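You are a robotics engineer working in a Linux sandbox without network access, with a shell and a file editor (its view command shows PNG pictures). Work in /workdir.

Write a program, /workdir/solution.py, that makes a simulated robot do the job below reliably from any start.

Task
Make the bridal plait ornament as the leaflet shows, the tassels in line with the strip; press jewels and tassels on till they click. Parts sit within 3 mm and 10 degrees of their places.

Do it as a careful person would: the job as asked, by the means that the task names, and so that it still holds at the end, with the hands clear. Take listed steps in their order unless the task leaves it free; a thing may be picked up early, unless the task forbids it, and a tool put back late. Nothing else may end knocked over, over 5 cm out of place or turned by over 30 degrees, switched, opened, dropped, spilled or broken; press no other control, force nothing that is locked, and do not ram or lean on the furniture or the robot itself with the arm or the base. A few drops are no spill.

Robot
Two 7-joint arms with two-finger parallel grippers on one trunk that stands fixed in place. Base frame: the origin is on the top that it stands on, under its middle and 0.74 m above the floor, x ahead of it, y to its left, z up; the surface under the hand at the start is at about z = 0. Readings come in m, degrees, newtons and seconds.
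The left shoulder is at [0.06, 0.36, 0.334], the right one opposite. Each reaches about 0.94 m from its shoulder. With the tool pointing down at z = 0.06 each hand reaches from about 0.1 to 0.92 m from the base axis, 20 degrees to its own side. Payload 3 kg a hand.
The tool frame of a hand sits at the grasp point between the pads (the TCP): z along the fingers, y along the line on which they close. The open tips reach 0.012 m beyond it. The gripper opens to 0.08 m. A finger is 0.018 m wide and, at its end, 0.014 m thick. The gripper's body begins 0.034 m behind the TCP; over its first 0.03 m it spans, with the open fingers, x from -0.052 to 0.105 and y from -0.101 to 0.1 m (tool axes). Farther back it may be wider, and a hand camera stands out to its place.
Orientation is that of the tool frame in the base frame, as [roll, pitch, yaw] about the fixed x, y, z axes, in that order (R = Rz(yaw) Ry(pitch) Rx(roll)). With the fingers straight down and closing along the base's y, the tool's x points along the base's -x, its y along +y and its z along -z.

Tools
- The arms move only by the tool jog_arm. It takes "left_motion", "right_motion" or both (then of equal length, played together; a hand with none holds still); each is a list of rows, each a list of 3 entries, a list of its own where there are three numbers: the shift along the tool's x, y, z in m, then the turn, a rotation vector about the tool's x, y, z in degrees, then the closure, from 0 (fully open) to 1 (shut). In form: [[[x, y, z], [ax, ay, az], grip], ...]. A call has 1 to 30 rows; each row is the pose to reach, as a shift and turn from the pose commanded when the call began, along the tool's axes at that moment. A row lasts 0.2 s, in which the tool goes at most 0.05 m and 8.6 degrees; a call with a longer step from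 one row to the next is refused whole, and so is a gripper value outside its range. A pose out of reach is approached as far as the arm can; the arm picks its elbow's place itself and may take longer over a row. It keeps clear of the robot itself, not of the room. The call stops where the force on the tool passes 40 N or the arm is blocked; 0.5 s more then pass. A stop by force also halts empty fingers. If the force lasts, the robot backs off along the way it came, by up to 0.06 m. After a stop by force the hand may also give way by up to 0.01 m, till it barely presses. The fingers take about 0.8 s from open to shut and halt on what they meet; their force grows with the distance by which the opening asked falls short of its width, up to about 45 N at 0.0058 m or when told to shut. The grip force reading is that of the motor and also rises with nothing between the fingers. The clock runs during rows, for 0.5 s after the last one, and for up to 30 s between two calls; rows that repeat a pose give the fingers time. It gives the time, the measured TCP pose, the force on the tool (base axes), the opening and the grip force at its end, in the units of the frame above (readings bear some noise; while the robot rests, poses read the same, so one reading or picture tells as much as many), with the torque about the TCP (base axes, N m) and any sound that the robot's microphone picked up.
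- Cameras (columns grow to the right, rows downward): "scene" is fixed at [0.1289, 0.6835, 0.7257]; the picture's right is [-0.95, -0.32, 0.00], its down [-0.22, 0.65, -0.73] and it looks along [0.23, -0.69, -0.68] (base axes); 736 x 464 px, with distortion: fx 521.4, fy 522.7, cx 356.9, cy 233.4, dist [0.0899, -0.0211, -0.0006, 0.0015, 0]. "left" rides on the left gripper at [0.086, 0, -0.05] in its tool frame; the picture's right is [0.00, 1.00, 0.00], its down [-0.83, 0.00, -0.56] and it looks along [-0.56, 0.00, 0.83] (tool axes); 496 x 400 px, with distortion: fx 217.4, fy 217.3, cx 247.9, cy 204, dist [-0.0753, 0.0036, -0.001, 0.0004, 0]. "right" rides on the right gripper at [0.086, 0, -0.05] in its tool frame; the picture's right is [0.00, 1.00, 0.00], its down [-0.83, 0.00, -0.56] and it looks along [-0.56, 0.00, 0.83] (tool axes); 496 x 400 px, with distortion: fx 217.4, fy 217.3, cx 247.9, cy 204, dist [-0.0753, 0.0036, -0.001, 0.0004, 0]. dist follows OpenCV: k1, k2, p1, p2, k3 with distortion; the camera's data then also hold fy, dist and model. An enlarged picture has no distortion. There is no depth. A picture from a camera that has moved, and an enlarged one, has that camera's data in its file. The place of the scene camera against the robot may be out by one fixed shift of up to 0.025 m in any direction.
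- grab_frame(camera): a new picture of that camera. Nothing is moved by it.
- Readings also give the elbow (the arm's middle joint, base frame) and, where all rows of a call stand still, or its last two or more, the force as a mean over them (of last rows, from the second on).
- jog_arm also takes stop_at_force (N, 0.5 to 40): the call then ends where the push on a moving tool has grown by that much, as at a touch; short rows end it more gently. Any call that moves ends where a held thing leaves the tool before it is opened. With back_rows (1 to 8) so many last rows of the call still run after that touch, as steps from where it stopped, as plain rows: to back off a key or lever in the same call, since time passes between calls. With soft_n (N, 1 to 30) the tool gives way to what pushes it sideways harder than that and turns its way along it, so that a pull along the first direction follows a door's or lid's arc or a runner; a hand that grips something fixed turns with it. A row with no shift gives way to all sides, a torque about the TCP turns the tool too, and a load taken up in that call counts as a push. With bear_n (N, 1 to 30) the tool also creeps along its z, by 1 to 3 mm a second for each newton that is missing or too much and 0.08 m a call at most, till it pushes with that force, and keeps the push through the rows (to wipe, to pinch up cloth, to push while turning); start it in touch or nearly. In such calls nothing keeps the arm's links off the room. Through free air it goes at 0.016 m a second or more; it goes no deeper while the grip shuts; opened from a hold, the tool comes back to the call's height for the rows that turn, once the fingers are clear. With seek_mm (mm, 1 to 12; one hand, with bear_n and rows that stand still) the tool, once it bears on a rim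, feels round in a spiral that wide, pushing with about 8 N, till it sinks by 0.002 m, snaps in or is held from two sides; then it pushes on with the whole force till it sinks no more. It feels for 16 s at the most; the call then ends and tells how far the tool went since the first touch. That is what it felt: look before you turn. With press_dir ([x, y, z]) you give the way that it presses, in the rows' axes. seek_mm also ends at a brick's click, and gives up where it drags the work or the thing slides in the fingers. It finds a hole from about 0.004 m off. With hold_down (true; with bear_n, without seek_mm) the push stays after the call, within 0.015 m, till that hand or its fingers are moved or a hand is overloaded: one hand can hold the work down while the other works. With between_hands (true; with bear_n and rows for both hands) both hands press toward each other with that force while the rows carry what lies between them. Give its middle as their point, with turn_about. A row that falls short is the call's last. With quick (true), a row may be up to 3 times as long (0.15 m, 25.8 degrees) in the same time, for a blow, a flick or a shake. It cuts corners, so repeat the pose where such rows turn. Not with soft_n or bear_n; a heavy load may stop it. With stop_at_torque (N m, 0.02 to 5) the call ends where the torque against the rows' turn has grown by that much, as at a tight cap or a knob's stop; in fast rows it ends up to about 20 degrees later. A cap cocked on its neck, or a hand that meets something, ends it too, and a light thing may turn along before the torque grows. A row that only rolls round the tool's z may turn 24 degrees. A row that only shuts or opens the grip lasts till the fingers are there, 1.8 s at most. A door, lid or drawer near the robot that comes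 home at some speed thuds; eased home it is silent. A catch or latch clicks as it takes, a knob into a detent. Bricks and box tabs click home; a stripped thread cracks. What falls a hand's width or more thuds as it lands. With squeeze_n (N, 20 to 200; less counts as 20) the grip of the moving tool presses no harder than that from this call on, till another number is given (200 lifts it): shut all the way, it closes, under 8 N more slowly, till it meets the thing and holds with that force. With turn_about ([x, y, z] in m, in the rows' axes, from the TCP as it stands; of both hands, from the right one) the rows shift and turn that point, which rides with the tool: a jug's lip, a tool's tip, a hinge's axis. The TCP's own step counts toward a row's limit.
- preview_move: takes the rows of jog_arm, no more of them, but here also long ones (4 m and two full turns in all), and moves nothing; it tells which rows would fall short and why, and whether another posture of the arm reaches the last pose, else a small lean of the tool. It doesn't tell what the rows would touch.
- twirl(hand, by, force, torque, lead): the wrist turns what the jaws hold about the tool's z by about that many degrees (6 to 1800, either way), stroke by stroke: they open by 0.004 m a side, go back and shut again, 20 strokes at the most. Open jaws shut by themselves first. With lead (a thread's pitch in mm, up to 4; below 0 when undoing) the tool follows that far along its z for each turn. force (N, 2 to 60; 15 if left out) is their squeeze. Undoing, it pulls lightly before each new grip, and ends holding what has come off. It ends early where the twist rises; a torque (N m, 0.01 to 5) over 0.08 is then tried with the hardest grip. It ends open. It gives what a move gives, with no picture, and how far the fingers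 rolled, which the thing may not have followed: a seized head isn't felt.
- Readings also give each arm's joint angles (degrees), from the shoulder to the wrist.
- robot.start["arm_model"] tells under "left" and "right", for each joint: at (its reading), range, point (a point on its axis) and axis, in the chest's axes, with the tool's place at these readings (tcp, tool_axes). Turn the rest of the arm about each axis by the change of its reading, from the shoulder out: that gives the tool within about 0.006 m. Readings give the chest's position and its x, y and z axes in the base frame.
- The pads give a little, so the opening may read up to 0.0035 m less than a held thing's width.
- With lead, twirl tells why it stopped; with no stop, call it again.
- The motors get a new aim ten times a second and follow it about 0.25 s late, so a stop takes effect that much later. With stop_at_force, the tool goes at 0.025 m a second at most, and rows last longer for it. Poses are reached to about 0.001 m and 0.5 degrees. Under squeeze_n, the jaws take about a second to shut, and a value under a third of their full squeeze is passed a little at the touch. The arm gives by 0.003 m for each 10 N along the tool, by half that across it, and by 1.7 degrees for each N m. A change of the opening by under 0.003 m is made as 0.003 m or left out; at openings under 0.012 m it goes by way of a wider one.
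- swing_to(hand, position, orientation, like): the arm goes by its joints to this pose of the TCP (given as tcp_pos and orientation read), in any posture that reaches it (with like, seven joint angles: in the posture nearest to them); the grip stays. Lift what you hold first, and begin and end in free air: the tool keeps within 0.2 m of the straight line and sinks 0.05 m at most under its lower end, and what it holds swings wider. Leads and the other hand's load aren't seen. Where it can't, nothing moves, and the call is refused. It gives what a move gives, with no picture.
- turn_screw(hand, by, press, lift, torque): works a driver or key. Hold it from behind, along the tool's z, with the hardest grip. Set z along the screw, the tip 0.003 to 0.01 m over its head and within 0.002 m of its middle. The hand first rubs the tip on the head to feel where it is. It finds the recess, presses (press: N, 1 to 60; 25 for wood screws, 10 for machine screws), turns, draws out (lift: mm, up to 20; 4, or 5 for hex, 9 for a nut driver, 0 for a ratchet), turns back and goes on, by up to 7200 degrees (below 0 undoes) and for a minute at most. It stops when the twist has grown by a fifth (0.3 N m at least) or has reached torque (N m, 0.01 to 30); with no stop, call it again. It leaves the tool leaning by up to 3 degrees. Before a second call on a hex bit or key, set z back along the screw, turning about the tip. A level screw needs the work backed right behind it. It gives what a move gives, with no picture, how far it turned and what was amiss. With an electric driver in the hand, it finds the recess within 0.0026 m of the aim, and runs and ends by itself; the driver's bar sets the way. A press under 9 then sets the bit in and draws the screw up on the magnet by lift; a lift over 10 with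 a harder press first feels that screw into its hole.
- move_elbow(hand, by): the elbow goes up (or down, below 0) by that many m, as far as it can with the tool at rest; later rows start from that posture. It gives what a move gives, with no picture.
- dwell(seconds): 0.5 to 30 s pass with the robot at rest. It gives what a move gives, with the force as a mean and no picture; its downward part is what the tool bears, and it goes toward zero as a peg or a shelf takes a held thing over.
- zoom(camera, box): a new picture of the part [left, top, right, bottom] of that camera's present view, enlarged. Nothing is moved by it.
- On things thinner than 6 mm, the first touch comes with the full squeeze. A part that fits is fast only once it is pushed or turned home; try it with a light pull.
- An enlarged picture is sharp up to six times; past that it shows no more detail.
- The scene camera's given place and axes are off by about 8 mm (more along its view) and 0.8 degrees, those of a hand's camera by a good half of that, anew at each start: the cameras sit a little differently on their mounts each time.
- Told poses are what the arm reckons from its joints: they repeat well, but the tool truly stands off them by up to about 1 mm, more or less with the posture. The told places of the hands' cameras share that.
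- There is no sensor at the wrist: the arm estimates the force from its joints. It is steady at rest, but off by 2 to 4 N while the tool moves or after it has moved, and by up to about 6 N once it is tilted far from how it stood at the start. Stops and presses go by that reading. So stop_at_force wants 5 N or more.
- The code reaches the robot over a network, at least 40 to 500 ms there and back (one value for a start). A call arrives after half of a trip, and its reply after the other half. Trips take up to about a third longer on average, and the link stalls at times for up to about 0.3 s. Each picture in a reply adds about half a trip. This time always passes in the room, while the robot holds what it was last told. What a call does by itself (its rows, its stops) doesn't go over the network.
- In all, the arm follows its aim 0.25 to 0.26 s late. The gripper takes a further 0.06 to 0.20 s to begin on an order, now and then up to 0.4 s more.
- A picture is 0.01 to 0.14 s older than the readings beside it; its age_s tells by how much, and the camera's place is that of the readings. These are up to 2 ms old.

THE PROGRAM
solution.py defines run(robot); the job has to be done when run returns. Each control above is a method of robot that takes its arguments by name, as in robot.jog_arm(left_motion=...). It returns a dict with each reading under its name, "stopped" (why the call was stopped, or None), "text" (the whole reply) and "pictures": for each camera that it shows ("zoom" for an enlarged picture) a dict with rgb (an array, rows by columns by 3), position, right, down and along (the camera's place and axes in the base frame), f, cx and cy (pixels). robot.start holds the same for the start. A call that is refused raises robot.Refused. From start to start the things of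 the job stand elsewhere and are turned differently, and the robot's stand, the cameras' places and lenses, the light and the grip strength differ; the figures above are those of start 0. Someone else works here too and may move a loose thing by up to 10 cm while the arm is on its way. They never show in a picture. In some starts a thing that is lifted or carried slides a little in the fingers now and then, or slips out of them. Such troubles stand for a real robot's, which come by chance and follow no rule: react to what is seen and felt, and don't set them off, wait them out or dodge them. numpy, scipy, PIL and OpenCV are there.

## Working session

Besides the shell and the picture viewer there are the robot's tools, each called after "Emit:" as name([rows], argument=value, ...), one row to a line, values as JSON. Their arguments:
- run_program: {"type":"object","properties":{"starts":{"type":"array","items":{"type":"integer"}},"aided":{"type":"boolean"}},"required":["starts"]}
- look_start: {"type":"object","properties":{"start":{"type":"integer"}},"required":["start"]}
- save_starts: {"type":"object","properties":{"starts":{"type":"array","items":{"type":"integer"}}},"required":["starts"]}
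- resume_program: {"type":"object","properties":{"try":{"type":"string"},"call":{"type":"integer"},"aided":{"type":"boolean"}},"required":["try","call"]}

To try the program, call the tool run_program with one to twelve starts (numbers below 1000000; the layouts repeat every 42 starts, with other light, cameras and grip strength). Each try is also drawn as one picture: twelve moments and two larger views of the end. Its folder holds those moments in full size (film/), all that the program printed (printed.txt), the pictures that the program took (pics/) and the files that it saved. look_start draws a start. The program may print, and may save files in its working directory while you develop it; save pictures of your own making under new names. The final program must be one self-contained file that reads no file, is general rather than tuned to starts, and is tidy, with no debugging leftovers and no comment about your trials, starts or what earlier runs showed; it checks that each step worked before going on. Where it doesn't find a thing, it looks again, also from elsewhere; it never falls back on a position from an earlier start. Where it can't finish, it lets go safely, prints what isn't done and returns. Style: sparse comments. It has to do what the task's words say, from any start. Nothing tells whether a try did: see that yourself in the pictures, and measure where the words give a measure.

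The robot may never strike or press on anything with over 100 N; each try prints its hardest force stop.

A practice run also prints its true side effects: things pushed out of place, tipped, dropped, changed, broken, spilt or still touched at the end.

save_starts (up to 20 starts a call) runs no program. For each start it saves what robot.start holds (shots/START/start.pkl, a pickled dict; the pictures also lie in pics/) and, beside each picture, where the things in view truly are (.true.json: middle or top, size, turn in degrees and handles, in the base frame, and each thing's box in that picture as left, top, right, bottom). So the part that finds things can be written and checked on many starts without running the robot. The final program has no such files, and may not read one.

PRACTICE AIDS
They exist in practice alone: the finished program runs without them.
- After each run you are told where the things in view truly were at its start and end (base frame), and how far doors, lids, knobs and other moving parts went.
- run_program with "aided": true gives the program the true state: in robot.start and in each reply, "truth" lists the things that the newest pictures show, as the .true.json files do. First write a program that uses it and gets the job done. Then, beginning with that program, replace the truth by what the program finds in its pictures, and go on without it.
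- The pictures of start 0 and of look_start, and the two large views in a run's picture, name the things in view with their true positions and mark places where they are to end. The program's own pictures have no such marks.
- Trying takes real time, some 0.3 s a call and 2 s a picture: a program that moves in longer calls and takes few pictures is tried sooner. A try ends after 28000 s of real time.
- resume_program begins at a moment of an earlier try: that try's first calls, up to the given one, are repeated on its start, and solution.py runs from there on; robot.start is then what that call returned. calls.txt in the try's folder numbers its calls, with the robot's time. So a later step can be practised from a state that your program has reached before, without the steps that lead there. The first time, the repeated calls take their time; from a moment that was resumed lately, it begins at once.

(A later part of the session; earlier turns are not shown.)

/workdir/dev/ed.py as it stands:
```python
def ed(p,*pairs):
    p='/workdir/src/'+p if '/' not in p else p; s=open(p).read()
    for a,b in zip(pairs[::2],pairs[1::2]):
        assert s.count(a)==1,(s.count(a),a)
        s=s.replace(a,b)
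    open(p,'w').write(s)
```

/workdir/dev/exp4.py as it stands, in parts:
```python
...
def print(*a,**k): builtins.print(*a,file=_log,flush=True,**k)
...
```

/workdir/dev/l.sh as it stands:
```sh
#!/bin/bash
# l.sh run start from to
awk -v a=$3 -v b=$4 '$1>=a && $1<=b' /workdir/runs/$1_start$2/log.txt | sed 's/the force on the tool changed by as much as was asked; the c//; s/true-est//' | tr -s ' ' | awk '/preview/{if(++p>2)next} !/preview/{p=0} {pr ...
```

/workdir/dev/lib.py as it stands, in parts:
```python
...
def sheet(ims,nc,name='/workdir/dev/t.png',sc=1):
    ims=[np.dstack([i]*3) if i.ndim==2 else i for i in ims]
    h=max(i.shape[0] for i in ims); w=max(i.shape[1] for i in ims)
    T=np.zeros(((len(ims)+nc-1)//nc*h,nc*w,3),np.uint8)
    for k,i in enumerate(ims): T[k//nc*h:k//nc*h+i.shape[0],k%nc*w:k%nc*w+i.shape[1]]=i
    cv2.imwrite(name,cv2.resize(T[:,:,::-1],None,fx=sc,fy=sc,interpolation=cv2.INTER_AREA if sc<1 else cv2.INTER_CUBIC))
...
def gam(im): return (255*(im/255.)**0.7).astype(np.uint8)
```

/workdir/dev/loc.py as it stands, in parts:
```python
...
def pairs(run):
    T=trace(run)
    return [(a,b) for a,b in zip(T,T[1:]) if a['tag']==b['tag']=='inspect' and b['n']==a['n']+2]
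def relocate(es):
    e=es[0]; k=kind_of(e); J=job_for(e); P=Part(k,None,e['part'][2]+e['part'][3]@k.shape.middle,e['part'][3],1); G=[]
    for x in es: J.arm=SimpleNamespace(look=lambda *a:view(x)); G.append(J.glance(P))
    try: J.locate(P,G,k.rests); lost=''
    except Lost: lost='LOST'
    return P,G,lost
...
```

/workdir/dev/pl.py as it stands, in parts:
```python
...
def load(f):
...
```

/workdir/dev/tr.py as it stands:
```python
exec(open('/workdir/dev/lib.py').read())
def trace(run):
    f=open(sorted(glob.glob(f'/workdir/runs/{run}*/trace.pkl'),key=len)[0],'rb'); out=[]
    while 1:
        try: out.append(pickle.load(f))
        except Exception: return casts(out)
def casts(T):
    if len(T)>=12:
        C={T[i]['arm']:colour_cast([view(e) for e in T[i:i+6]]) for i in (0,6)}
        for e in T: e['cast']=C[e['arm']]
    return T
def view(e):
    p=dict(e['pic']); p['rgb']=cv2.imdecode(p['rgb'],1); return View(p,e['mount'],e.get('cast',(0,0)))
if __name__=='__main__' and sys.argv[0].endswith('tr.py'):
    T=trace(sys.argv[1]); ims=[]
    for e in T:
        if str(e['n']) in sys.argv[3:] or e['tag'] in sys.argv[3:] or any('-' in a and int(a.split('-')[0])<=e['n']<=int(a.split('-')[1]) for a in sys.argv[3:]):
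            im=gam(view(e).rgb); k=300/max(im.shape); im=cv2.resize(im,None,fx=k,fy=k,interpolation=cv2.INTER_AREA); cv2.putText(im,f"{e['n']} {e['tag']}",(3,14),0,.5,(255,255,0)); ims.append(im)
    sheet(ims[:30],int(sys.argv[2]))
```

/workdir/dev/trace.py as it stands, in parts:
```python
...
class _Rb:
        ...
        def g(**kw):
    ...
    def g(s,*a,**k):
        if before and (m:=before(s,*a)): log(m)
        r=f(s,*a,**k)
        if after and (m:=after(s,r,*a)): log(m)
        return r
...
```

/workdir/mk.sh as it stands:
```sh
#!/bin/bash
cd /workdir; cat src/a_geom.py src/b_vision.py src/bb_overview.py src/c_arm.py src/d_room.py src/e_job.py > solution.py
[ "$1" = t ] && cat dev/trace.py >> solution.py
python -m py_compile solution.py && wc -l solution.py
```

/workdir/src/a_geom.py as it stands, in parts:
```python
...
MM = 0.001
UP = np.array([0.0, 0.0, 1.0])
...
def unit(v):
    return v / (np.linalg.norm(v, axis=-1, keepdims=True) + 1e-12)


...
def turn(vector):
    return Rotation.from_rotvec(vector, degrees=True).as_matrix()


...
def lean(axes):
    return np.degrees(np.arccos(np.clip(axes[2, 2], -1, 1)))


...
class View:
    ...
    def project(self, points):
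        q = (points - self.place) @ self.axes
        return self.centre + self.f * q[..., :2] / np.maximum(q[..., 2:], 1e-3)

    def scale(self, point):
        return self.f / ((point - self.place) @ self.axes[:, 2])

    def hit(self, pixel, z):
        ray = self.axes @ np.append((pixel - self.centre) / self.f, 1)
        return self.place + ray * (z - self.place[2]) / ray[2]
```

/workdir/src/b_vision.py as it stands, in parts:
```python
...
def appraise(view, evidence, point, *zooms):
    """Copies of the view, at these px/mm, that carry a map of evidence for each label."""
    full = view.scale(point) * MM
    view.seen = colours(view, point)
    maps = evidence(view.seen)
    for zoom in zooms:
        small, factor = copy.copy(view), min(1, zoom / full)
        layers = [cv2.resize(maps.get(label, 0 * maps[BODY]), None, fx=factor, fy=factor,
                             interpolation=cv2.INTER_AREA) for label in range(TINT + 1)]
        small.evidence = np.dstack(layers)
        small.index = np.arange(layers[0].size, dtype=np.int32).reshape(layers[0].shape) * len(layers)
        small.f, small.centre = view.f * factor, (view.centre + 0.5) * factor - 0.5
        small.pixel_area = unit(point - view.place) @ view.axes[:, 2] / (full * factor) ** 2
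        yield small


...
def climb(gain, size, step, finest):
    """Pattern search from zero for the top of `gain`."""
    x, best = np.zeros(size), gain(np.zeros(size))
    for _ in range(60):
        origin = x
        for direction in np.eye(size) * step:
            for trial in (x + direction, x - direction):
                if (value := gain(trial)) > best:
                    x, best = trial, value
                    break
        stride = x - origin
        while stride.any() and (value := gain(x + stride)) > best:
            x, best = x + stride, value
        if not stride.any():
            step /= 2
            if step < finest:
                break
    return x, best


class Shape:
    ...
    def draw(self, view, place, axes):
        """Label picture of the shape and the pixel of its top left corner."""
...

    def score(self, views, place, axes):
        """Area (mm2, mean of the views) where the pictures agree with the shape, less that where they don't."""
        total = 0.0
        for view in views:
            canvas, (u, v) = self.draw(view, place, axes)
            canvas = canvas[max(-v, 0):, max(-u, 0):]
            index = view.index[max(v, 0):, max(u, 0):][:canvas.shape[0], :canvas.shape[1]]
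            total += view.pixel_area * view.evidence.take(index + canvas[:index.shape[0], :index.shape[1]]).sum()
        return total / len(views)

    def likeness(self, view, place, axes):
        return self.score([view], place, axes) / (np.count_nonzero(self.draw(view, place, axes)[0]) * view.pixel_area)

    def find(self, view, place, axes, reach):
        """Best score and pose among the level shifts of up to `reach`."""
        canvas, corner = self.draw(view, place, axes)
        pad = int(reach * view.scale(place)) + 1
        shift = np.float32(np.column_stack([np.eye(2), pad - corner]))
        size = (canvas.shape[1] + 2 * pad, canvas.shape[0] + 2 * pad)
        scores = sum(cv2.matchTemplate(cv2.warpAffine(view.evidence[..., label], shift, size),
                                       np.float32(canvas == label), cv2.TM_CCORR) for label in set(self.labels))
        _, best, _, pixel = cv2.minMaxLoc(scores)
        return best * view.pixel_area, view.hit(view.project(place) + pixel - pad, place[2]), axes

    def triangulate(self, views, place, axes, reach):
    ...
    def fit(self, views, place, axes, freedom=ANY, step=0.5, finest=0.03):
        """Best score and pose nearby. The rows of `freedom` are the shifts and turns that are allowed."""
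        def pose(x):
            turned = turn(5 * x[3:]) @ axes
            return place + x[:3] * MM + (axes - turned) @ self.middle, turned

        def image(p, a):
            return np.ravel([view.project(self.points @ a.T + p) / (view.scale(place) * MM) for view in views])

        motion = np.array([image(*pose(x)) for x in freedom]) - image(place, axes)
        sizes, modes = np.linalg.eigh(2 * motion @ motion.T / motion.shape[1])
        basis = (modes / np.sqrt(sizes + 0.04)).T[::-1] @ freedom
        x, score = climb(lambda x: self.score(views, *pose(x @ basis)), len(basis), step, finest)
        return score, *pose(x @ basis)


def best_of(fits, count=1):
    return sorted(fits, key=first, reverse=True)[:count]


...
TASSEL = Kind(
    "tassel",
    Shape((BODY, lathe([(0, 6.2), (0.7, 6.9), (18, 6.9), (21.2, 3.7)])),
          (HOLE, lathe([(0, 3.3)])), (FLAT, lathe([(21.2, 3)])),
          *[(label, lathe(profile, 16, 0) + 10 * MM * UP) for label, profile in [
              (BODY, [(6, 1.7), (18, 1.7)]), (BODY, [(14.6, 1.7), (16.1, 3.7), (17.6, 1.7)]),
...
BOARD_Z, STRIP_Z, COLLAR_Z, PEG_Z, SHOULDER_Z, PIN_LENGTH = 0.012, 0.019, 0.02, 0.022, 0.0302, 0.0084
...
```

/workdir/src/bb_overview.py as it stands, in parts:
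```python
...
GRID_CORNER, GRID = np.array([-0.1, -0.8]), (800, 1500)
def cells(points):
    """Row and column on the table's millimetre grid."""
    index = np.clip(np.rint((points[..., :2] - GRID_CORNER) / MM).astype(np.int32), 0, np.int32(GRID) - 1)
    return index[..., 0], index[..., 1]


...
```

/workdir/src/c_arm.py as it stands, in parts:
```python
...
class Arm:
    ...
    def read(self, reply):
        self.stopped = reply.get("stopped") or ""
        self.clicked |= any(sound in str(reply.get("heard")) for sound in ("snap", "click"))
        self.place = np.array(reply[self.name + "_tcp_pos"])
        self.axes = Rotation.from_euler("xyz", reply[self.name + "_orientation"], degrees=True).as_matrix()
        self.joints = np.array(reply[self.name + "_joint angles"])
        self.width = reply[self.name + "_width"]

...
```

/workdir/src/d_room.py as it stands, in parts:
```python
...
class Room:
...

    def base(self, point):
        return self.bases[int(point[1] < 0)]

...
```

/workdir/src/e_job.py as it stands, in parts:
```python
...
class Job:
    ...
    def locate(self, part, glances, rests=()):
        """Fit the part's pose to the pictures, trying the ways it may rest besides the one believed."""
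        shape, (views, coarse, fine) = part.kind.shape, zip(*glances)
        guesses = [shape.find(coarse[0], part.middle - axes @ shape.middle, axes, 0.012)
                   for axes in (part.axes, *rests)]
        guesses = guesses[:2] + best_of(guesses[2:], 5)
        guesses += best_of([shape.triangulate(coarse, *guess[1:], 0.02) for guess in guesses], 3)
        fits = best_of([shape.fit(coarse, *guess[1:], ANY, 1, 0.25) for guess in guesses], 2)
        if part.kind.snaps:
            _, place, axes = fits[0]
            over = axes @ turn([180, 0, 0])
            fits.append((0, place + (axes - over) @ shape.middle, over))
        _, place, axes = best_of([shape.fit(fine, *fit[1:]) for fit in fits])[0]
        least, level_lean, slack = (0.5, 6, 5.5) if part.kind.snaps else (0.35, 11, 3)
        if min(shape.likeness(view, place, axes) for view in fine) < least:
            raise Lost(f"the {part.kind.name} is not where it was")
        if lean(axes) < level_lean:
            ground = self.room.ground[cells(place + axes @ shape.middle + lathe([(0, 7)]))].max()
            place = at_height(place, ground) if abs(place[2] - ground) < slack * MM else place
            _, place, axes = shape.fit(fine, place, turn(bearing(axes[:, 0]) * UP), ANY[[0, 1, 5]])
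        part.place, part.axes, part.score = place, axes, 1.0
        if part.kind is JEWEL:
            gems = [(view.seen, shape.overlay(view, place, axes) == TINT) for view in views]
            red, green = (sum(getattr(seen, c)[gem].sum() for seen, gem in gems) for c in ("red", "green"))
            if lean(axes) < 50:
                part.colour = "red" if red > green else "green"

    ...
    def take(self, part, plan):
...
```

View /workdir/dev/t.png

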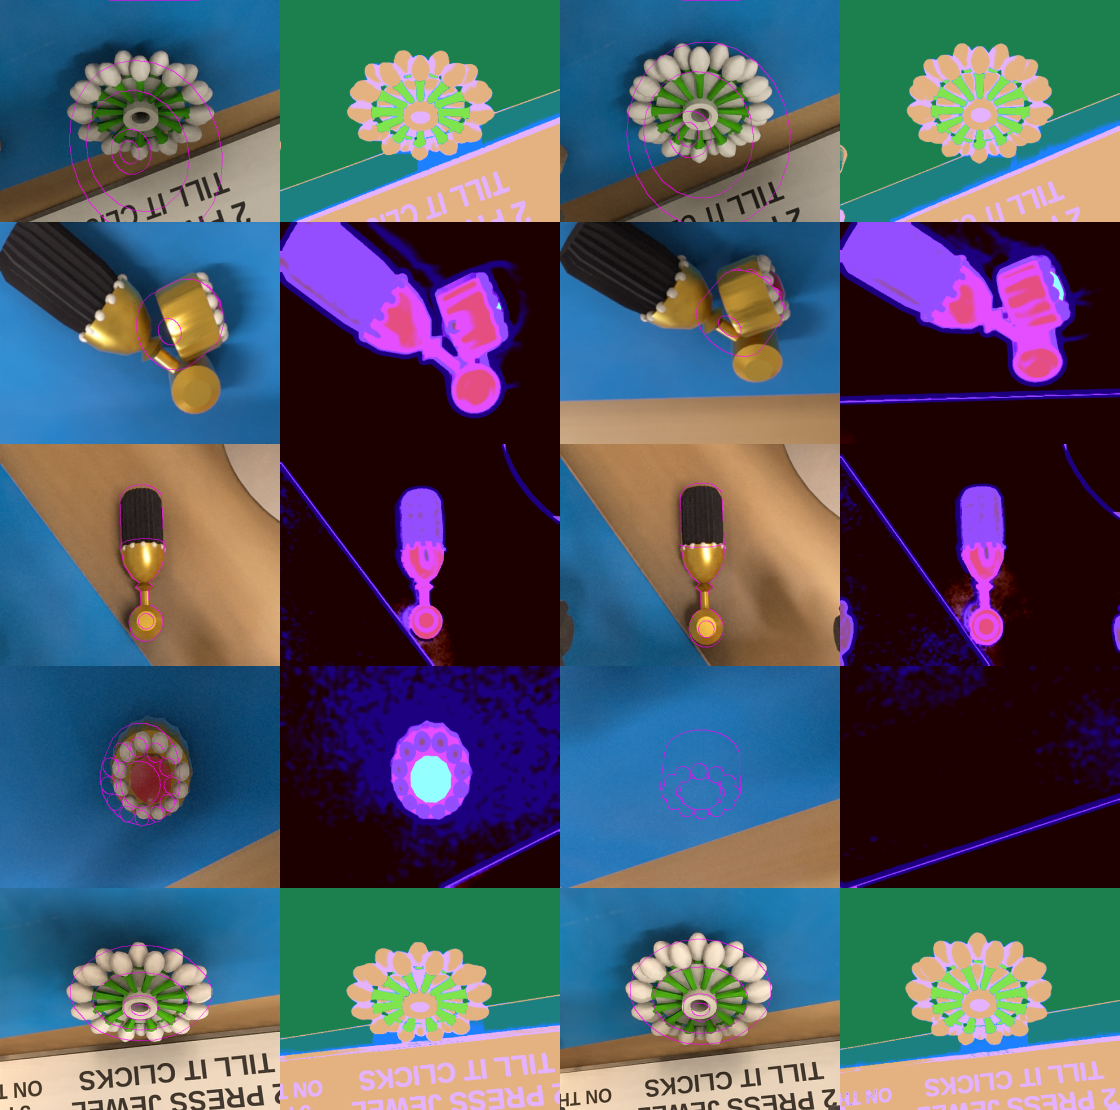

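```bash
cd /workdir && python - <<'E'
exec(open('dev/ed.py').read())
ed('a_geom.py','''    def hit(self''','''    def pixel_area(self, point):
        """The mm2 that a pixel covers at the point, square to the line of sight."""
        return unit(point - self.place) @ self.axes[:, 2] / (self.scale(point) * MM) ** 2

    def hit(self''')
ed('b_vision.py','''        small.pixel_area = unit(point - view.place) @ view.axes[:, 2] / (full * factor) ** 2
''','',
'''    full = view.scale(point) * MM
''','','min(1, zoom / full)','min(1, zoom / (view.scale(point) * MM))',
'''    def score(self, views, place, axes):
        """Area (mm2, mean of the views) where the pictures agree with the shape, less that where they don't."""
        total = 0.0
        for view in views:
            canvas, (u, v) = self.draw(view, place, axes)
            canvas = canvas[max(-v, 0):, max(-u, 0):]
            index = view.index[max(v, 0):, max(u, 0):][:canvas.shape[0], :canvas.shape[1]]
            total += view.pixel_area * view.evidence.take(index + canvas[:index.shape[0], :index.shape[1]]).sum()
        return total / len(views)

    def likeness(self, view, place, axes):
        return self.score([view], place, axes) / (np.count_nonzero(self.draw(view, place, axes)[0]) * view.pixel_area)
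''','''    def support(self, view, place, axes):
        """The pixels that agree with the shape, less those that don't."""
        canvas, (u, v) = self.draw(view, place, axes)
        canvas = canvas[max(-v, 0):, max(-u, 0):]
        index = view.index[max(v, 0):, max(u, 0):][:canvas.shape[0], :canvas.shape[1]]
        return view.evidence.take(index + canvas[:index.shape[0], :index.shape[1]]).sum()

    def score(self, views, place, axes):
        return np.mean([self.support(view, place, axes) * view.pixel_area(place + axes @ self.middle) for view in views])

    def likeness(self, view, place, axes):
        return self.support(view, place, axes) / np.count_nonzero(self.draw(view, place, axes)[0])
''',
'''        return best * view.pixel_area, view.hit(view.project(place) + pixel - pad, place[2]), axes
''','''        place = view.hit(view.project(place) + pixel - pad, place[2])
        return best * view.pixel_area(place + axes @ self.middle), place, axes
''',
'''        x, score = climb(lambda x: self.score(views, *pose(x @ basis)), len(basis), step, finest)
        return score, *pose(x @ basis)
''','''        weights = [view.pixel_area(place) for view in views]

        def gain(x):
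            trial = pose(x @ basis)
            return sum(weight * self.support(view, *trial) for view, weight in zip(views, weights))

        best = pose(climb(gain, len(basis), step, finest) @ basis)
        return self.score(views, *best), *best
''',
'''                break
    return x, best
''','''                break
    return x
''')
ed('e_job.py','''        least, level_lean, slack = (0.5, 6, 5.5) if part.kind.snaps else (0.35, 11, 3)
        if min(shape.likeness(view, place, axes) for view in fine) < least:
''','''        level_lean, slack = (6, 5.5) if part.kind.snaps else (11, 3)
        if min(shape.likeness(view, place, axes) for view in fine) < 0.5 or not self.room.admits(shape, place, axes):
''')
ed('d_room.py','''    def base(self''','''    def admits(self, shape, place, axes):
        """Whether a loose part can have this pose: not sunk into the table, nor where a fitted part is."""
        points, middle = shape.points @ axes.T + place, place + axes @ shape.middle
        return (points[:, 2].min() > self.ground[cells(points)].min() - 6 * MM
                and all(np.linalg.norm(middle - part.middle) > 9 * MM for part in self.fitted))

    def base(self''')
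E
(python dev/locall.py 0 03 02 > /tmp/a.txt 2>&1 &  python dev/locall.py 1 03 02 > /tmp/b.txt 2>&1; wait); cat /tmp/a.txt /tmp/b.txt | tr -s ' '
```

```text
037_start4 428 tassel [-0.3 2. -0.6] lean 0/1 0.91
030_start52 288 jewel [ 0.5 -4.1 -6.4] lean 149/90 0.74
030_start52 845 tassel [0.1 0.9 0.8] lean 178/1 0.84
030_start12 393 tassel FALSE [271. 160. 23.] 0.73 [ 0. -0. -1.]
wreath 144 [0.69 0.71 0.75 0.8 ]
jewel 90 [0.73 0.8 0.93 1.04]
tassel 41 [0.7 0.78 0.81 0.9 ]
037_start58 241 wreath [-1.8 -1.1 -0. ] lean 0/0 0.82
037_start58 368 jewel [-1.7 -1.3 -0.2] lean 0/0 0.91
032_start40 399 tassel LOST [-1.8 -9.5 13. ] lean 0/1 0.02
030_start2 460 tassel [0.8 0.3 2.2] lean 125/108 0.84
030_start2 481 tassel [-0.1 -0.6 0.1] lean 74/108 0.92
030_start11 451 tassel [-0.6 -0.4 1.4] lean 178/1 0.94
027_start3 367 jewel LOST [-1.2 -3.4 -2. ] lean 0/0 -1.25
027_start3 483 tassel [-0.2 -1. -0.6] lean 67/108 0.87
027_start23 375 wreath [ 1.9 -0.1 -0. ] lean 0/0 0.79
027_start23 441 jewel [ 2.1 -0.5 -0.2] lean 0/0 1.02
027_start15 118 wreath [ 0.5 -1.7 -0. ] lean 0/0 0.87
027_start15 596 tassel [-0.2 0. 1.6] lean 178/1 0.71
025_start6 154 wreath [ 1.8 -0.9 -0. ] lean 0/0 0.75
025_start6 529 tassel [ 0.9 -1. 1. ] lean 122/108 0.82
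025_start6 547 tassel [ 0.6 -0.4 1.2] lean 121/108 0.87
025_start6 566 tassel [ 0.3 -0.5 0.4] lean 132/72 0.86
025_start6 607 tassel [ 1.7 0.1 -0.6] lean 0/1 0.84
wreath 161 [0.53 0.65 0.71 0.8 ]
jewel 88 [0.68 0.77 0.89 1.03]
tassel 52 [0.45 0.64 0.79 0.89]
```

```bash
cd /workdir && cat > /tmp/x.py <<'E'
import sys; sys.argv=['x']
exec(open('/workdir/dev/loc.py').read())
done=set(); R=[]; ims=[]
for f in sorted(glob.glob(f'/workdir/runs/0[23]*/trace.pkl'),reverse=True):
    run=f.split('/')[3]; s=run.split('start')[1]
    if s in done: continue
    done.add(s)
    for es in pairs(run):
        e=es[0]
        if e['part'][0]!='tassel': continue
        P,G,lost=relocate(es)
        t=min((t for t in e['truth'] if 'tassel' in t['name']),key=lambda t:np.linalg.norm(t['centre']-P.middle),default=None)
        if lost or not t or t['tilt']>30: continue
        S=TASSEL.shape; fine=[g[2] for g in G]; over=P.axes@turn([180,0,0])
        F=sorted([S.fit(fine,P.place,P.axes),S.fit(fine,P.place+(P.axes-over)@S.middle,over)],key=lambda f:lean(f[2]))
        a,b=[sum(S.support(v,*f[1:])*v.pixel_area(P.middle) for v in fine)/2 for f in F]
        R.append((round(float(a-b),1),round(float(a)),run,e['n'],[cv2.getRectSubPix(gam(g[0].rgb),(130,130),tuple(map(float,g[0].project(F[0][1]+.015*UP)))) for g in [(view(x),) for x in es]]))
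R.sort(key=first); print([r[:4] for r in R[:10]]); print(np.percentile([r[0] for r in R],[10,25,50,90]),len(R))
sheet([i for r in R[:8] for i in r[4]],8)
E
python /tmp/x.py
```

```text
[(14.6, 1022, '030_start52', 845), (17.0, 1072, '030_start11', 451), (18.7, 1039, '027_start15', 523), (19.2, 589, '032_start40', 410), (19.3, 999, '027_start10', 916), (19.6, 743, '032_start40', 520), (19.9, 894, '037_start58', 488), (20.2, 589, '032_start40', 446), (21.0, 1062, '027_start15', 596), (23.9, 985, '037_start14', 514)]
[24.02 54.5  70.3  89.44] 95
```

View /workdir/dev/t.png

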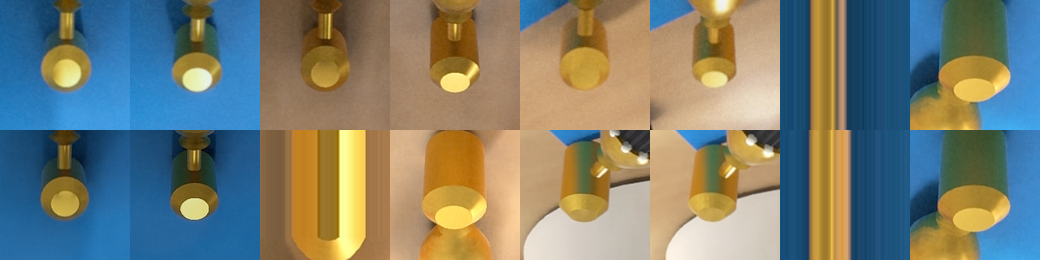

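```bash
cd /workdir && python - <<'E'
exec(open('dev/ed.py').read())
ed('e_job.py','''        _, place, axes = best_of([shape.fit(fine, *fit[1:]) for fit in fits])[0]
''','''        fits = [shape.fit(fine, *fit[1:]) for fit in fits]
        rivals = [fit for fit in fits if fit[0] > 0.85 * best_of(fits)[0][0]] or fits
        _, place, axes = max(rivals, key=lambda fit: sum(shape.support(view, *fit[1:]) for view in fine))
''')
E
(python dev/locall.py 0 03 02 > /tmp/a.txt 2>&1 &  python dev/locall.py 1 03 02 > /tmp/b.txt 2>&1; wait); cat /tmp/a.txt /tmp/b.txt | tr -s ' ' | grep -v '/108\|lean 0/0'; python dev/ov3.py 037 030 | cut -c1-220; ./mk.sh t
```

```text
037_start4 428 tassel [-0.3 2. -0.6] lean 0/1 0.91
030_start52 288 jewel [ 0.1 -4.1 -8. ] lean 150/90 0.73
030_start12 393 tassel FALSE [271. 160. 23.] 0.73 [ 0. -0. -1.]
wreath 144 [0.68 0.71 0.75 0.8 ]
jewel 90 [0.73 0.8 0.93 1.04]
tassel 42 [0.7 0.79 0.81 0.89]
032_start40 399 tassel LOST [-1.8 -9.5 13. ] lean 0/1 0.02
032_start40 410 tassel LOST [-0.8 -6. 13. ] lean 0/1 0.09
025_start6 566 tassel [ 0.1 -0.5 0.1] lean 127/72 0.86
025_start6 607 tassel [ 1.7 0.1 -0.6] lean 0/1 0.84
wreath 161 [0.53 0.65 0.71 0.8 ]
jewel 88 [0.68 0.77 0.9 1.03]
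tassel 53 [0.64 0.67 0.79 0.89]
030_start11 15
030_start12 15
030_start2 15
030_start22 15
030_start30 15 low jg0.72
030_start52 15 low jg0.70
037_start13 15 low jg0.65
037_start14 15
037_start4 15
037_start58 15
037_start65 15
037_start7 15
1653 solution.py
```

Emit:
run_program(starts=[7,65,18,19,20,21], aided=true)

```text
start 7: the program ran to its end; ended at 872 s after 501 calls; force stops 0; side effects: none; picture: runs/038_start7/film.png
truly, at the start (base frame, m): large bud wreath middle [0.448, 0.087, 0.028], turned -90.0 degrees; large bud wreath middle [0.448, 0.342, 0.028], turned -59.0 degrees; medium bud wreath middle [0.448, -0.083, 0.028], turned -28.0 degrees; medium bud wreath middle [0.448, 0.257, 0.028], turned 3.0 degrees; small bud wreath middle [0.448, 0.002, 0.028], turned 34.0 degrees; small bud wreath middle [0.448, 0.172, 0.028], turned 65.0 degrees; jewel middle [0.188, -0.262, 0.007], turned 0.0 degrees; jewel middle [0.186, 0.268, 0.007], turned -173.0 degrees; jewel middle [0.188, 0.091, 0.007], turned 5.0 degrees; jewel middle [0.193, 0.003, 0.007], turned -45.0 degrees; jewel middle [0.188, -0.083, 0.007], turned -86.0 degrees; jewel middle [0.186, -0.194, 0.007], turned -118.0 degrees; tassel middle [0.197, 0.202, 0.017], turned 179.0 degrees; tassel middle [0.31, 0.357, 0.022], turned -139.0 degrees; tassel middle [0.339, 0.301, 0.022], turned -5.0 degrees; plait ornament leaflet middle [0.616, 0.077, 0.133], turned -94.0 degrees
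truly, at the end (base frame, m): large bud wreath middle [0.354, -0.147, 0.025], turned -120.0 degrees; large bud wreath middle [0.354, -0.083, 0.025], turned -119.0 degrees; medium bud wreath middle [0.355, -0.024, 0.025], turned 18.0 degrees; medium bud wreath middle [0.354, 0.031, 0.025], turned 33.0 degrees; small bud wreath middle [0.354, 0.082, 0.025], turned 79.0 degrees; small bud wreath middle [0.354, 0.128, 0.025], turned 35.0 degrees; jewel middle [0.354, -0.147, 0.038], turned 14.0 degrees; jewel middle [0.354, 0.032, 0.038], turned 161.0 degrees; jewel middle [0.354, 0.082, 0.038], turned -9.0 degrees; jewel middle [0.354, 0.128, 0.038], turned 1.0 degrees; jewel middle [0.354, -0.023, 0.038], turned -72.0 degrees; jewel middle [0.354, -0.083, 0.038], turned -21.0 degrees; tassel middle [0.328, 0.197, 0.031], turned -90.0 degrees; tassel middle [0.379, 0.198, 0.031], turned -89.0 degrees; tassel middle [0.354, 0.228, 0.031], turned -91.0 degrees
The ornament is complete.

start 65: the program ran to its end; ended at 783 s after 480 calls; force stops 0; side effects: none; picture: runs/038_start65/film.png
truly, at the start (base frame, m): large bud wreath middle [0.448, -0.063, 0.028], turned -90.0 degrees; large bud wreath middle [0.448, 0.192, 0.028], turned -59.0 degrees; medium bud wreath middle [0.448, -0.233, 0.028], turned -28.0 degrees; medium bud wreath middle [0.448, 0.107, 0.028], turned 3.0 degrees; small bud wreath middle [0.448, -0.148, 0.028], turned 34.0 degrees; small bud wreath middle [0.448, 0.022, 0.028], turned 65.0 degrees; jewel middle [0.25, -0.126, 0.019], turned 61.0 degrees; jewel middle [0.168, -0.348, 0.007], turned 108.0 degrees; jewel middle [0.29, -0.178, 0.019], turned 76.0 degrees; jewel middle [0.43, -0.363, 0.019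], turned -59.0 degrees; jewel middle [0.189, -0.125, 0.007], turned 36.0 degrees; jewel middle [0.182, -0.061, 0.007], turned 143.0 degrees; tassel middle [0.185, 0.19, 0.01], turned -45.0 degrees; tassel middle [0.188, 0.045, 0.01], turned 25.0 degrees; tassel middle [0.342, 0.119, 0.022], turned 165.0 degrees; plait ornament leaflet middle [0.614, -0.103, 0.133], turned -86.0 degrees
truly, at the end (base frame, m): large bud wreath middle [0.356, -0.297, 0.025], turned -178.0 degrees; large bud wreath middle [0.355, -0.233, 0.025], turned -103.0 degrees; medium bud wreath middle [0.355, -0.174, 0.025], turned -60.0 degrees; medium bud wreath middle [0.355, -0.119, 0.025], turned -12.0 degrees; small bud wreath middle [0.355, -0.069, 0.025], turned 64.0 degrees; small bud wreath middle [0.355, -0.023, 0.025], turned 109.0 degrees; jewel middle [0.354, -0.068, 0.038], turned 77.0 degrees; jewel middle [0.355, -0.233, 0.038], turned 144.0 degrees; jewel middle [0.355, -0.174, 0.038], turned 76.0 degrees; jewel middle [0.355, -0.119, 0.038], turned -59.0 degrees; jewel middle [0.355, -0.297, 0.038], turned 37.0 degrees; jewel middle [0.354, -0.022, 0.038], turned 173.0 degrees; tassel middle [0.38, 0.047, 0.031], turned -90.0 degrees; tassel middle [0.328, 0.047, 0.031], turned -90.0 degrees; tassel middle [0.354, 0.077, 0.031], turned -91.0 degrees
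The ornament is complete.

start 18: the program ran to its end; ended at 887 s after 689 calls; force stops 0; side effects: none; picture: runs/038_start18/film.png
truly, at the start (base frame, m): large bud wreath middle [0.448, 0.087, 0.028], turned -90.0 degrees; large bud wreath middle [0.448, 0.342, 0.028], turned -59.0 degrees; medium bud wreath middle [0.448, -0.083, 0.028], turned -28.0 degrees; medium bud wreath middle [0.448, 0.257, 0.028], turned 3.0 degrees; small bud wreath middle [0.448, 0.002, 0.028], turned 34.0 degrees; small bud wreath middle [0.448, 0.172, 0.028], turned 65.0 degrees; jewel middle [0.419, -0.193, 0.019], turned -48.0 degrees; jewel middle [0.385, 0.444, 0.007], turned -166.0 degrees; jewel middle [0.168, -0.202, 0.007], turned 161.0 degrees; jewel middle [0.203, -0.186, 0.011], turned 89.0 degrees; jewel middle [0.176, 0.174, 0.007], turned 47.0 degrees; jewel middle [0.166, -0.062, 0.007], turned 20.0 degrees; tassel middle [0.246, 0.381, 0.022], turned 89.0 degrees; tassel middle [0.232, 0.219, 0.022], turned 61.0 degrees; tassel middle [0.327, 0.31, 0.022], turned 7.0 degrees; plait ornament leaflet middle [0.602, 0.086, 0.133], turned -91.0 degrees
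truly, at the end (base frame, m): large bud wreath middle [0.352, -0.148, 0.025], turned -134.0 degrees; large bud wreath middle [0.352, -0.084, 0.025], turned -118.0 degrees; medium bud wreath middle [0.352, -0.025, 0.025], turned 18.0 degrees; medium bud wreath middle [0.351, 0.03, 0.025], turned 48.0 degrees; small bud wreath middle [0.351, 0.081, 0.025], turned 94.0 degrees; small bud wreath middle [0.35, 0.127, 0.025], turned 109.0 degrees; jewel middle [0.351, -0.024, 0.038], turned -48.0 degrees; jewel middle [0.385, 0.444, 0.007], turned -166.0 degrees; jewel middle [0.352, -0.148, 0.038], turned -170.0 degrees; jewel middle [0.351, 0.031, 0.038], turned -84.0 degrees; jewel middle [0.351, 0.081, 0.038], turned 16.0 degrees; jewel middle [0.35, 0.127, 0.038], turned 35.0 degrees; tassel middle [0.375, 0.197, 0.031], turned -89.0 degrees; tassel middle [0.324, 0.197, 0.031], turned -90.0 degrees; tassel middle [0.349, 0.227, 0.031], turned -89.0 degrees
Not done: green jewel on stud 5

start 19: the program ran to its end; ended at 703 s after 482 calls; force stops 0; side effects: none; picture: runs/038_start19/film.png
truly, at the start (base frame, m): large bud wreath middle [0.448, -0.013, 0.028], turned -90.0 degrees; large bud wreath middle [0.448, 0.242, 0.028], turned -59.0 degrees; medium bud wreath middle [0.448, -0.183, 0.028], turned -28.0 degrees; medium bud wreath middle [0.448, 0.157, 0.028], turned 3.0 degrees; small bud wreath middle [0.448, -0.098, 0.028], turned 34.0 degrees; small bud wreath middle [0.448, 0.072, 0.028], turned 65.0 degrees; jewel middle [0.254, 0.079, 0.019], turned -41.0 degrees; jewel middle [0.204, -0.304, 0.007], turned 71.0 degrees; jewel middle [0.329, -0.374, 0.007], turned -36.0 degrees; jewel middle [0.401, -0.322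, 0.019], turned -168.0 degrees; jewel middle [0.205, -0.214, 0.007], turned 14.0 degrees; jewel middle [0.466, -0.253, 0.019], turned -156.0 degrees; tassel middle [0.274, 0.265, 0.022], turned 159.0 degrees; tassel middle [0.18, 0.226, 0.01], turned 62.0 degrees; tassel middle [0.198, -0.004, 0.017], turned -23.0 degrees; plait ornament leaflet middle [0.618, -0.01, 0.133], turned -92.0 degrees
truly, at the end (base frame, m): large bud wreath middle [0.353, -0.246, 0.025], turned -134.0 degrees; large bud wreath middle [0.353, -0.182, 0.025], turned -103.0 degrees; medium bud wreath middle [0.353, -0.123, 0.025], turned 2.0 degrees; medium bud wreath middle [0.352, -0.067, 0.025], turned -27.0 degrees; small bud wreath middle [0.352, -0.017, 0.025], turned 80.0 degrees; small bud wreath middle [0.352, 0.029, 0.025], turned 35.0 degrees; jewel middle [0.353, -0.017, 0.038], turned -56.0 degrees; jewel middle [0.353, -0.182, 0.038], turned 147.0 degrees; jewel middle [0.354, -0.246, 0.038], turned -36.0 degrees; jewel middle [0.353, -0.067, 0.038], turned -123.0 degrees; jewel middle [0.353, -0.122, 0.038], turned 89.0 degrees; jewel middle [0.352, 0.029, 0.038], turned -155.0 degrees; tassel middle [0.352, 0.129, 0.031], turned -91.0 degrees; tassel middle [0.378, 0.099, 0.031], turned -89.0 degrees; tassel middle [0.326, 0.099, 0.031], turned -90.0 degrees
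The ornament is complete.

start 20: the program ran to its end; ended at 762 s after 576 calls; force stops 0; side effects: none; picture: runs/038_start20/film.png
truly, at the start (base frame, m): large bud wreath middle [0.448, -0.013, 0.028], turned -90.0 degrees; large bud wreath middle [0.448, 0.242, 0.028], turned -59.0 degrees; medium bud wreath middle [0.448, -0.183, 0.028], turned -28.0 degrees; medium bud wreath middle [0.448, 0.157, 0.028], turned 3.0 degrees; small bud wreath middle [0.448, -0.098, 0.028], turned 34.0 degrees; small bud wreath middle [0.448, 0.072, 0.028], turned 65.0 degrees; jewel middle [0.206, -0.343, 0.01], turned -97.0 degrees; jewel middle [0.384, 0.163, 0.019], turned -137.0 degrees; jewel middle [0.172, -0.124, 0.007], turned 89.0 degrees; jewel middle [0.178, 0.026, 0.007], turned 143.0 degrees; jewel middle [0.259, -0.393, 0.007], turned -72.0 degrees; jewel middle [0.198, -0.216, 0.007], turned 6.0 degrees; tassel middle [0.214, 0.24, 0.02], turned -154.0 degrees; tassel middle [0.325, 0.16, 0.022], turned 120.0 degrees; tassel middle [0.27, 0.045, 0.022], turned -68.0 degrees; plait ornament leaflet middle [0.61, -0.001, 0.133], turned -90.0 degrees
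truly, at the end (base frame, m): large bud wreath middle [0.349, -0.25, 0.025], turned -150.0 degrees; large bud wreath middle [0.35, -0.186, 0.025], turned -104.0 degrees; medium bud wreath middle [0.351, -0.126, 0.025], turned 1.0 degrees; medium bud wreath middle [0.352, -0.071, 0.025], turned 39.0 degrees; small bud wreath middle [0.352, -0.021, 0.025], turned 83.0 degrees; small bud wreath middle [0.353, 0.025, 0.025], turned 109.0 degrees; jewel middle [0.351, -0.126, 0.038], turned 135.0 degrees; jewel middle [0.353, 0.026, 0.038], turned -152.0 degrees; jewel middle [0.352, -0.02, 0.038], turned 104.0 degrees; jewel middle [0.351, -0.071, 0.038], turned 157.0 degrees; jewel middle [0.35, -0.249, 0.038], turned -173.0 degrees; jewel middle [0.35, -0.185, 0.038], turned 65.0 degrees; tassel middle [0.379, 0.095, 0.031], turned -90.0 degrees; tassel middle [0.353, 0.125, 0.031], turned -90.0 degrees; tassel middle [0.327, 0.095, 0.031], turned -89.0 degrees
The ornament is complete.

start 21: the program ran to its end; ended at 688 s after 474 calls; force stops 0; side effects: none; picture: runs/038_start21/film.png
truly, at the start (base frame, m): large bud wreath middle [0.448, -0.013, 0.028], turned -90.0 degrees; large bud wreath middle [0.448, 0.242, 0.028], turned -59.0 degrees; medium bud wreath middle [0.448, -0.183, 0.028], turned -28.0 degrees; medium bud wreath middle [0.448, 0.157, 0.028], turned 3.0 degrees; small bud wreath middle [0.448, -0.098, 0.028], turned 34.0 degrees; small bud wreath middle [0.448, 0.072, 0.028], turned 65.0 degrees; jewel middle [0.254, -0.377, 0.007], turned 157.0 degrees; jewel middle [0.16, -0.11, 0.007], turned -98.0 degrees; jewel middle [0.201, -0.133, 0.007], turned -10.0 degrees; jewel middle [0.317, -0.339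, 0.019], turned 66.0 degrees; jewel middle [0.184, 0.093, 0.007], turned -81.0 degrees; jewel middle [0.264, 0.106, 0.019], turned 37.0 degrees; tassel middle [0.214, 0.262, 0.017], turned 64.0 degrees; tassel middle [0.319, 0.178, 0.022], turned -8.0 degrees; tassel middle [0.359, 0.278, 0.022], turned -12.0 degrees; plait ornament leaflet middle [0.626, -0.037, 0.133], turned -90.0 degrees
truly, at the end (base frame, m): large bud wreath middle [0.353, -0.246, 0.025], turned -135.0 degrees; large bud wreath middle [0.354, -0.182, 0.025], turned -102.0 degrees; medium bud wreath middle [0.353, -0.122, 0.025], turned 2.0 degrees; medium bud wreath middle [0.353, -0.067, 0.025], turned -12.0 degrees; small bud wreath middle [0.353, -0.017, 0.025], turned 64.0 degrees; small bud wreath middle [0.353, 0.029, 0.025], turned 21.0 degrees; jewel middle [0.353, -0.122, 0.038], turned 172.0 degrees; jewel middle [0.353, -0.067, 0.038], turned -67.0 degrees; jewel middle [0.353, -0.017, 0.038], turned 51.0 degrees; jewel middle [0.353, -0.182, 0.038], turned 81.0 degrees; jewel middle [0.354, -0.246, 0.038], turned -108.0 degrees; jewel middle [0.352, 0.029, 0.038], turned 22.0 degrees; tassel middle [0.379, 0.099, 0.031], turned -92.0 degrees; tassel middle [0.352, 0.129, 0.031], turned -90.0 degrees; tassel middle [0.327, 0.099, 0.031], turned -91.0 degrees
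The ornament is complete.
```

```bash
cd /workdir && python dev/sum.py 038 400
```

```text
##### 038_start18 689  887 END real 1448 cpu 123 MB 489 ['green jewel on stud 5']
  green jewel 3 | 300:relay(w20 t0>52)
  green jewel 5 | 354:Hemmed no way to take the jewel; 366:LOC[0.1, 0.8, -2.6] 177/180; 366:Hemmed no way to take the jewel; 379:Lost the jewel is not where it was; 391:Lost the jewel is not where it was; 402:Lost the jewel is not where it was; 413:Lost the jewel is not where it was; 424:Lost the jewel is not where it was; 435:Lost the jewel is not where it was; 446:Lost the jewel is not where it was; 457:Lost the 
  tassel 3 | 653:relay(w68.5 t0>0)
##### 038_start19 482  703 END real 1200 cpu 48 MB 490 []
  tassel 2 | 406:relay(w20 t0>-15)
  tassel 3 | 448:relay(w68.5 t-15>-15)
##### 038_start20 576  762 END real 1343 cpu 81 MB 488 []
  green jewel 3 | stops=3
  red jewel 4 | 307:relay(w20 t-15>-33); 323:Lost the jewel is not where it was; 338:relay(w20 t0>52)
  red jewel 6 | 394:LOC[1.9, -0.4, -0.1] 173/180; 398:relay(w20 t-33>52); 404:Slipped stopped in row 4 (left hand): the held thing left the tool; th; 419:relay(w20 t-33>52); 436:relay(w20 t0>52)
  tassel 1 | 480:relay(w13.5 t0>0); stops=3
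  tassel 3 | 542:relay(w20 t15>30)
##### 038_start21 474  688 END real 1167 cpu 52 MB 488 []
  green jewel 3 | stops=3
  red jewel 4 | 316:relay(w20 t-25>-25)
  red jewel 6 | stops=3
  tassel 3 | 439:relay(w68.5 t0>0); stops=3
##### 038_start65 480  783 END real 1317 cpu 62 MB 490 []
  red jewel 2 | stops=3
  green jewel 3 | 284:LOC[0.7, 1.8, -0.2] 0/0
  red jewel 4 | stops=3
  green jewel 5 | 329:relay(w20 t-30>-25); 335:Setback the grip on the jewel failed; 341:Lost the jewel is not where it was; 357:relay(w20 t-30>-25); 382:slide[1.7, 0.5, -0.3]t0
  red jewel 6 | stops=3
##### 038_start7 501  872 END real 1440 cpu 64 MB 489 []
  green jewel 5 | 337:relay(w20 t-33>52); 355:relay(w20 t-15>52); 374:LOC[2.0, 0.5, -0.2] 0/0
  tassel 1 | stops=3
  tassel 2 | 443:relay(w20 t0>15)
  tassel 3 | 491:slide[0.4, 1.8, 0.4]t1
```

```bash
cd /workdir && bash dev/l.sh 038 18 345 392 | cut -c1-170; ls runs/038_start18/dump*; cat > dev/map.py <<'E'
import sys; A=sys.argv[1:]; sys.argv=['x']
exec(open('/workdir/dev/pl.py').read()); exec(open('/workdir/dev/tr.py').read().split('\n',1)[1])
J,seat=load(f'/workdir/runs/{A[0]}/dump{A[1]}.pkl'); T=trace(A[0]); R=J.room
im=np.zeros(GRID+(3,),np.uint8); M={e['arm']:e['mount'] for e in T}
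for e in (T[:6] if J.part.middle[1]>0 else T[6:12]):
    v=view({**e,'mount':M[e['arm']]}); c=np.float32([[0,0],[1,0],[1,1],[0,1]])*np.float32(v.rgb.shape[1::-1]); g=np.array([v.hit(k,BOARD_Z) for k in c])
    cv2.warpPerspective(gam(v.rgb),cv2.getPerspectiveTransform(c,np.float32((g[:,:2]-GRID_CORNER)[:,::-1]/MM)),GRID[::-1],im,borderMode=cv2.BORDER_TRANSPARENT)
h=cv2.applyColorMap(np.uint8(np.clip(R.relief/.07,0,1)*255),cv2.COLORMAP_TURBO)[:,:,::-1]
r,c=cells(J.part.middle); s=np.s_[max(r-150,0):r+150,max(c-150,0):c+150]
ims=[np.ascontiguousarray(x[s][::-1,::-1]) for x in (im,h)]
for e in T:
    if str(e['n']) in A[2:]: i=gam(view(e).rgb); k=300/max(i.shape); ims.append(cv2.resize(i,None,fx=k,fy=k,interpolation=cv2.INTER_AREA))
sheet(ims,4)
E
python dev/map.py 038_start18 354 352 354 364 366 377 379
```

```text
345 438 slide(tool) [ 0.2 -0.2 -0.3] tilt 0/0 yaw -48.0
346 442 stop [352.6 -25.6 45.9] [0.4, -1.9, 1.4]
347 445 heard snap
347 445 stop [352.2 -26. 44.5] [-1.5, -0.7, 0.1]
347 445 release [352.2 -26. 44.5] h75 t-0 j[ 37. 24. 13. 139. -17. 19. -40.]
349 448 == green jewel on stud 5 (real 744 cpu 39)
354 453 loc l None [384. 443.9 13.9] lean 177 yaw -6 | [0.9 0.4 0.3] tilt 180 yaw -166.0
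354 453 SETBACK Hemmed no way to take the jewel | [0.9 0.4 0.3] tilt 180 yaw -166.0
366 480 loc r None [384.8 443.6 16.8] lean 177 yaw -5 | [ 0.1 0.8 -2.6] tilt 180 yaw -166.0
366 480 SETBACK Hemmed no way to take the jewel | [ 0.1 0.8 -2.6] tilt 180 yaw -166.0
379 507 SETBACK Lost the jewel is not where it was | [ 0.1 0.8 -2.6] tilt 180 yaw -166.0
386 512 stock tN(231,218)0.98 tN(328,309)0.98 tN(246,381)0.97 jr(167,-202)0.90 jN(384,443)0.96
391 520 SETBACK Lost the jewel is not where it was | [ 0.8 0.6 -2. ] tilt 180 yaw -166.0
runs/038_start18/dump354.pkl
runs/038_start18/dump366.pkl
```

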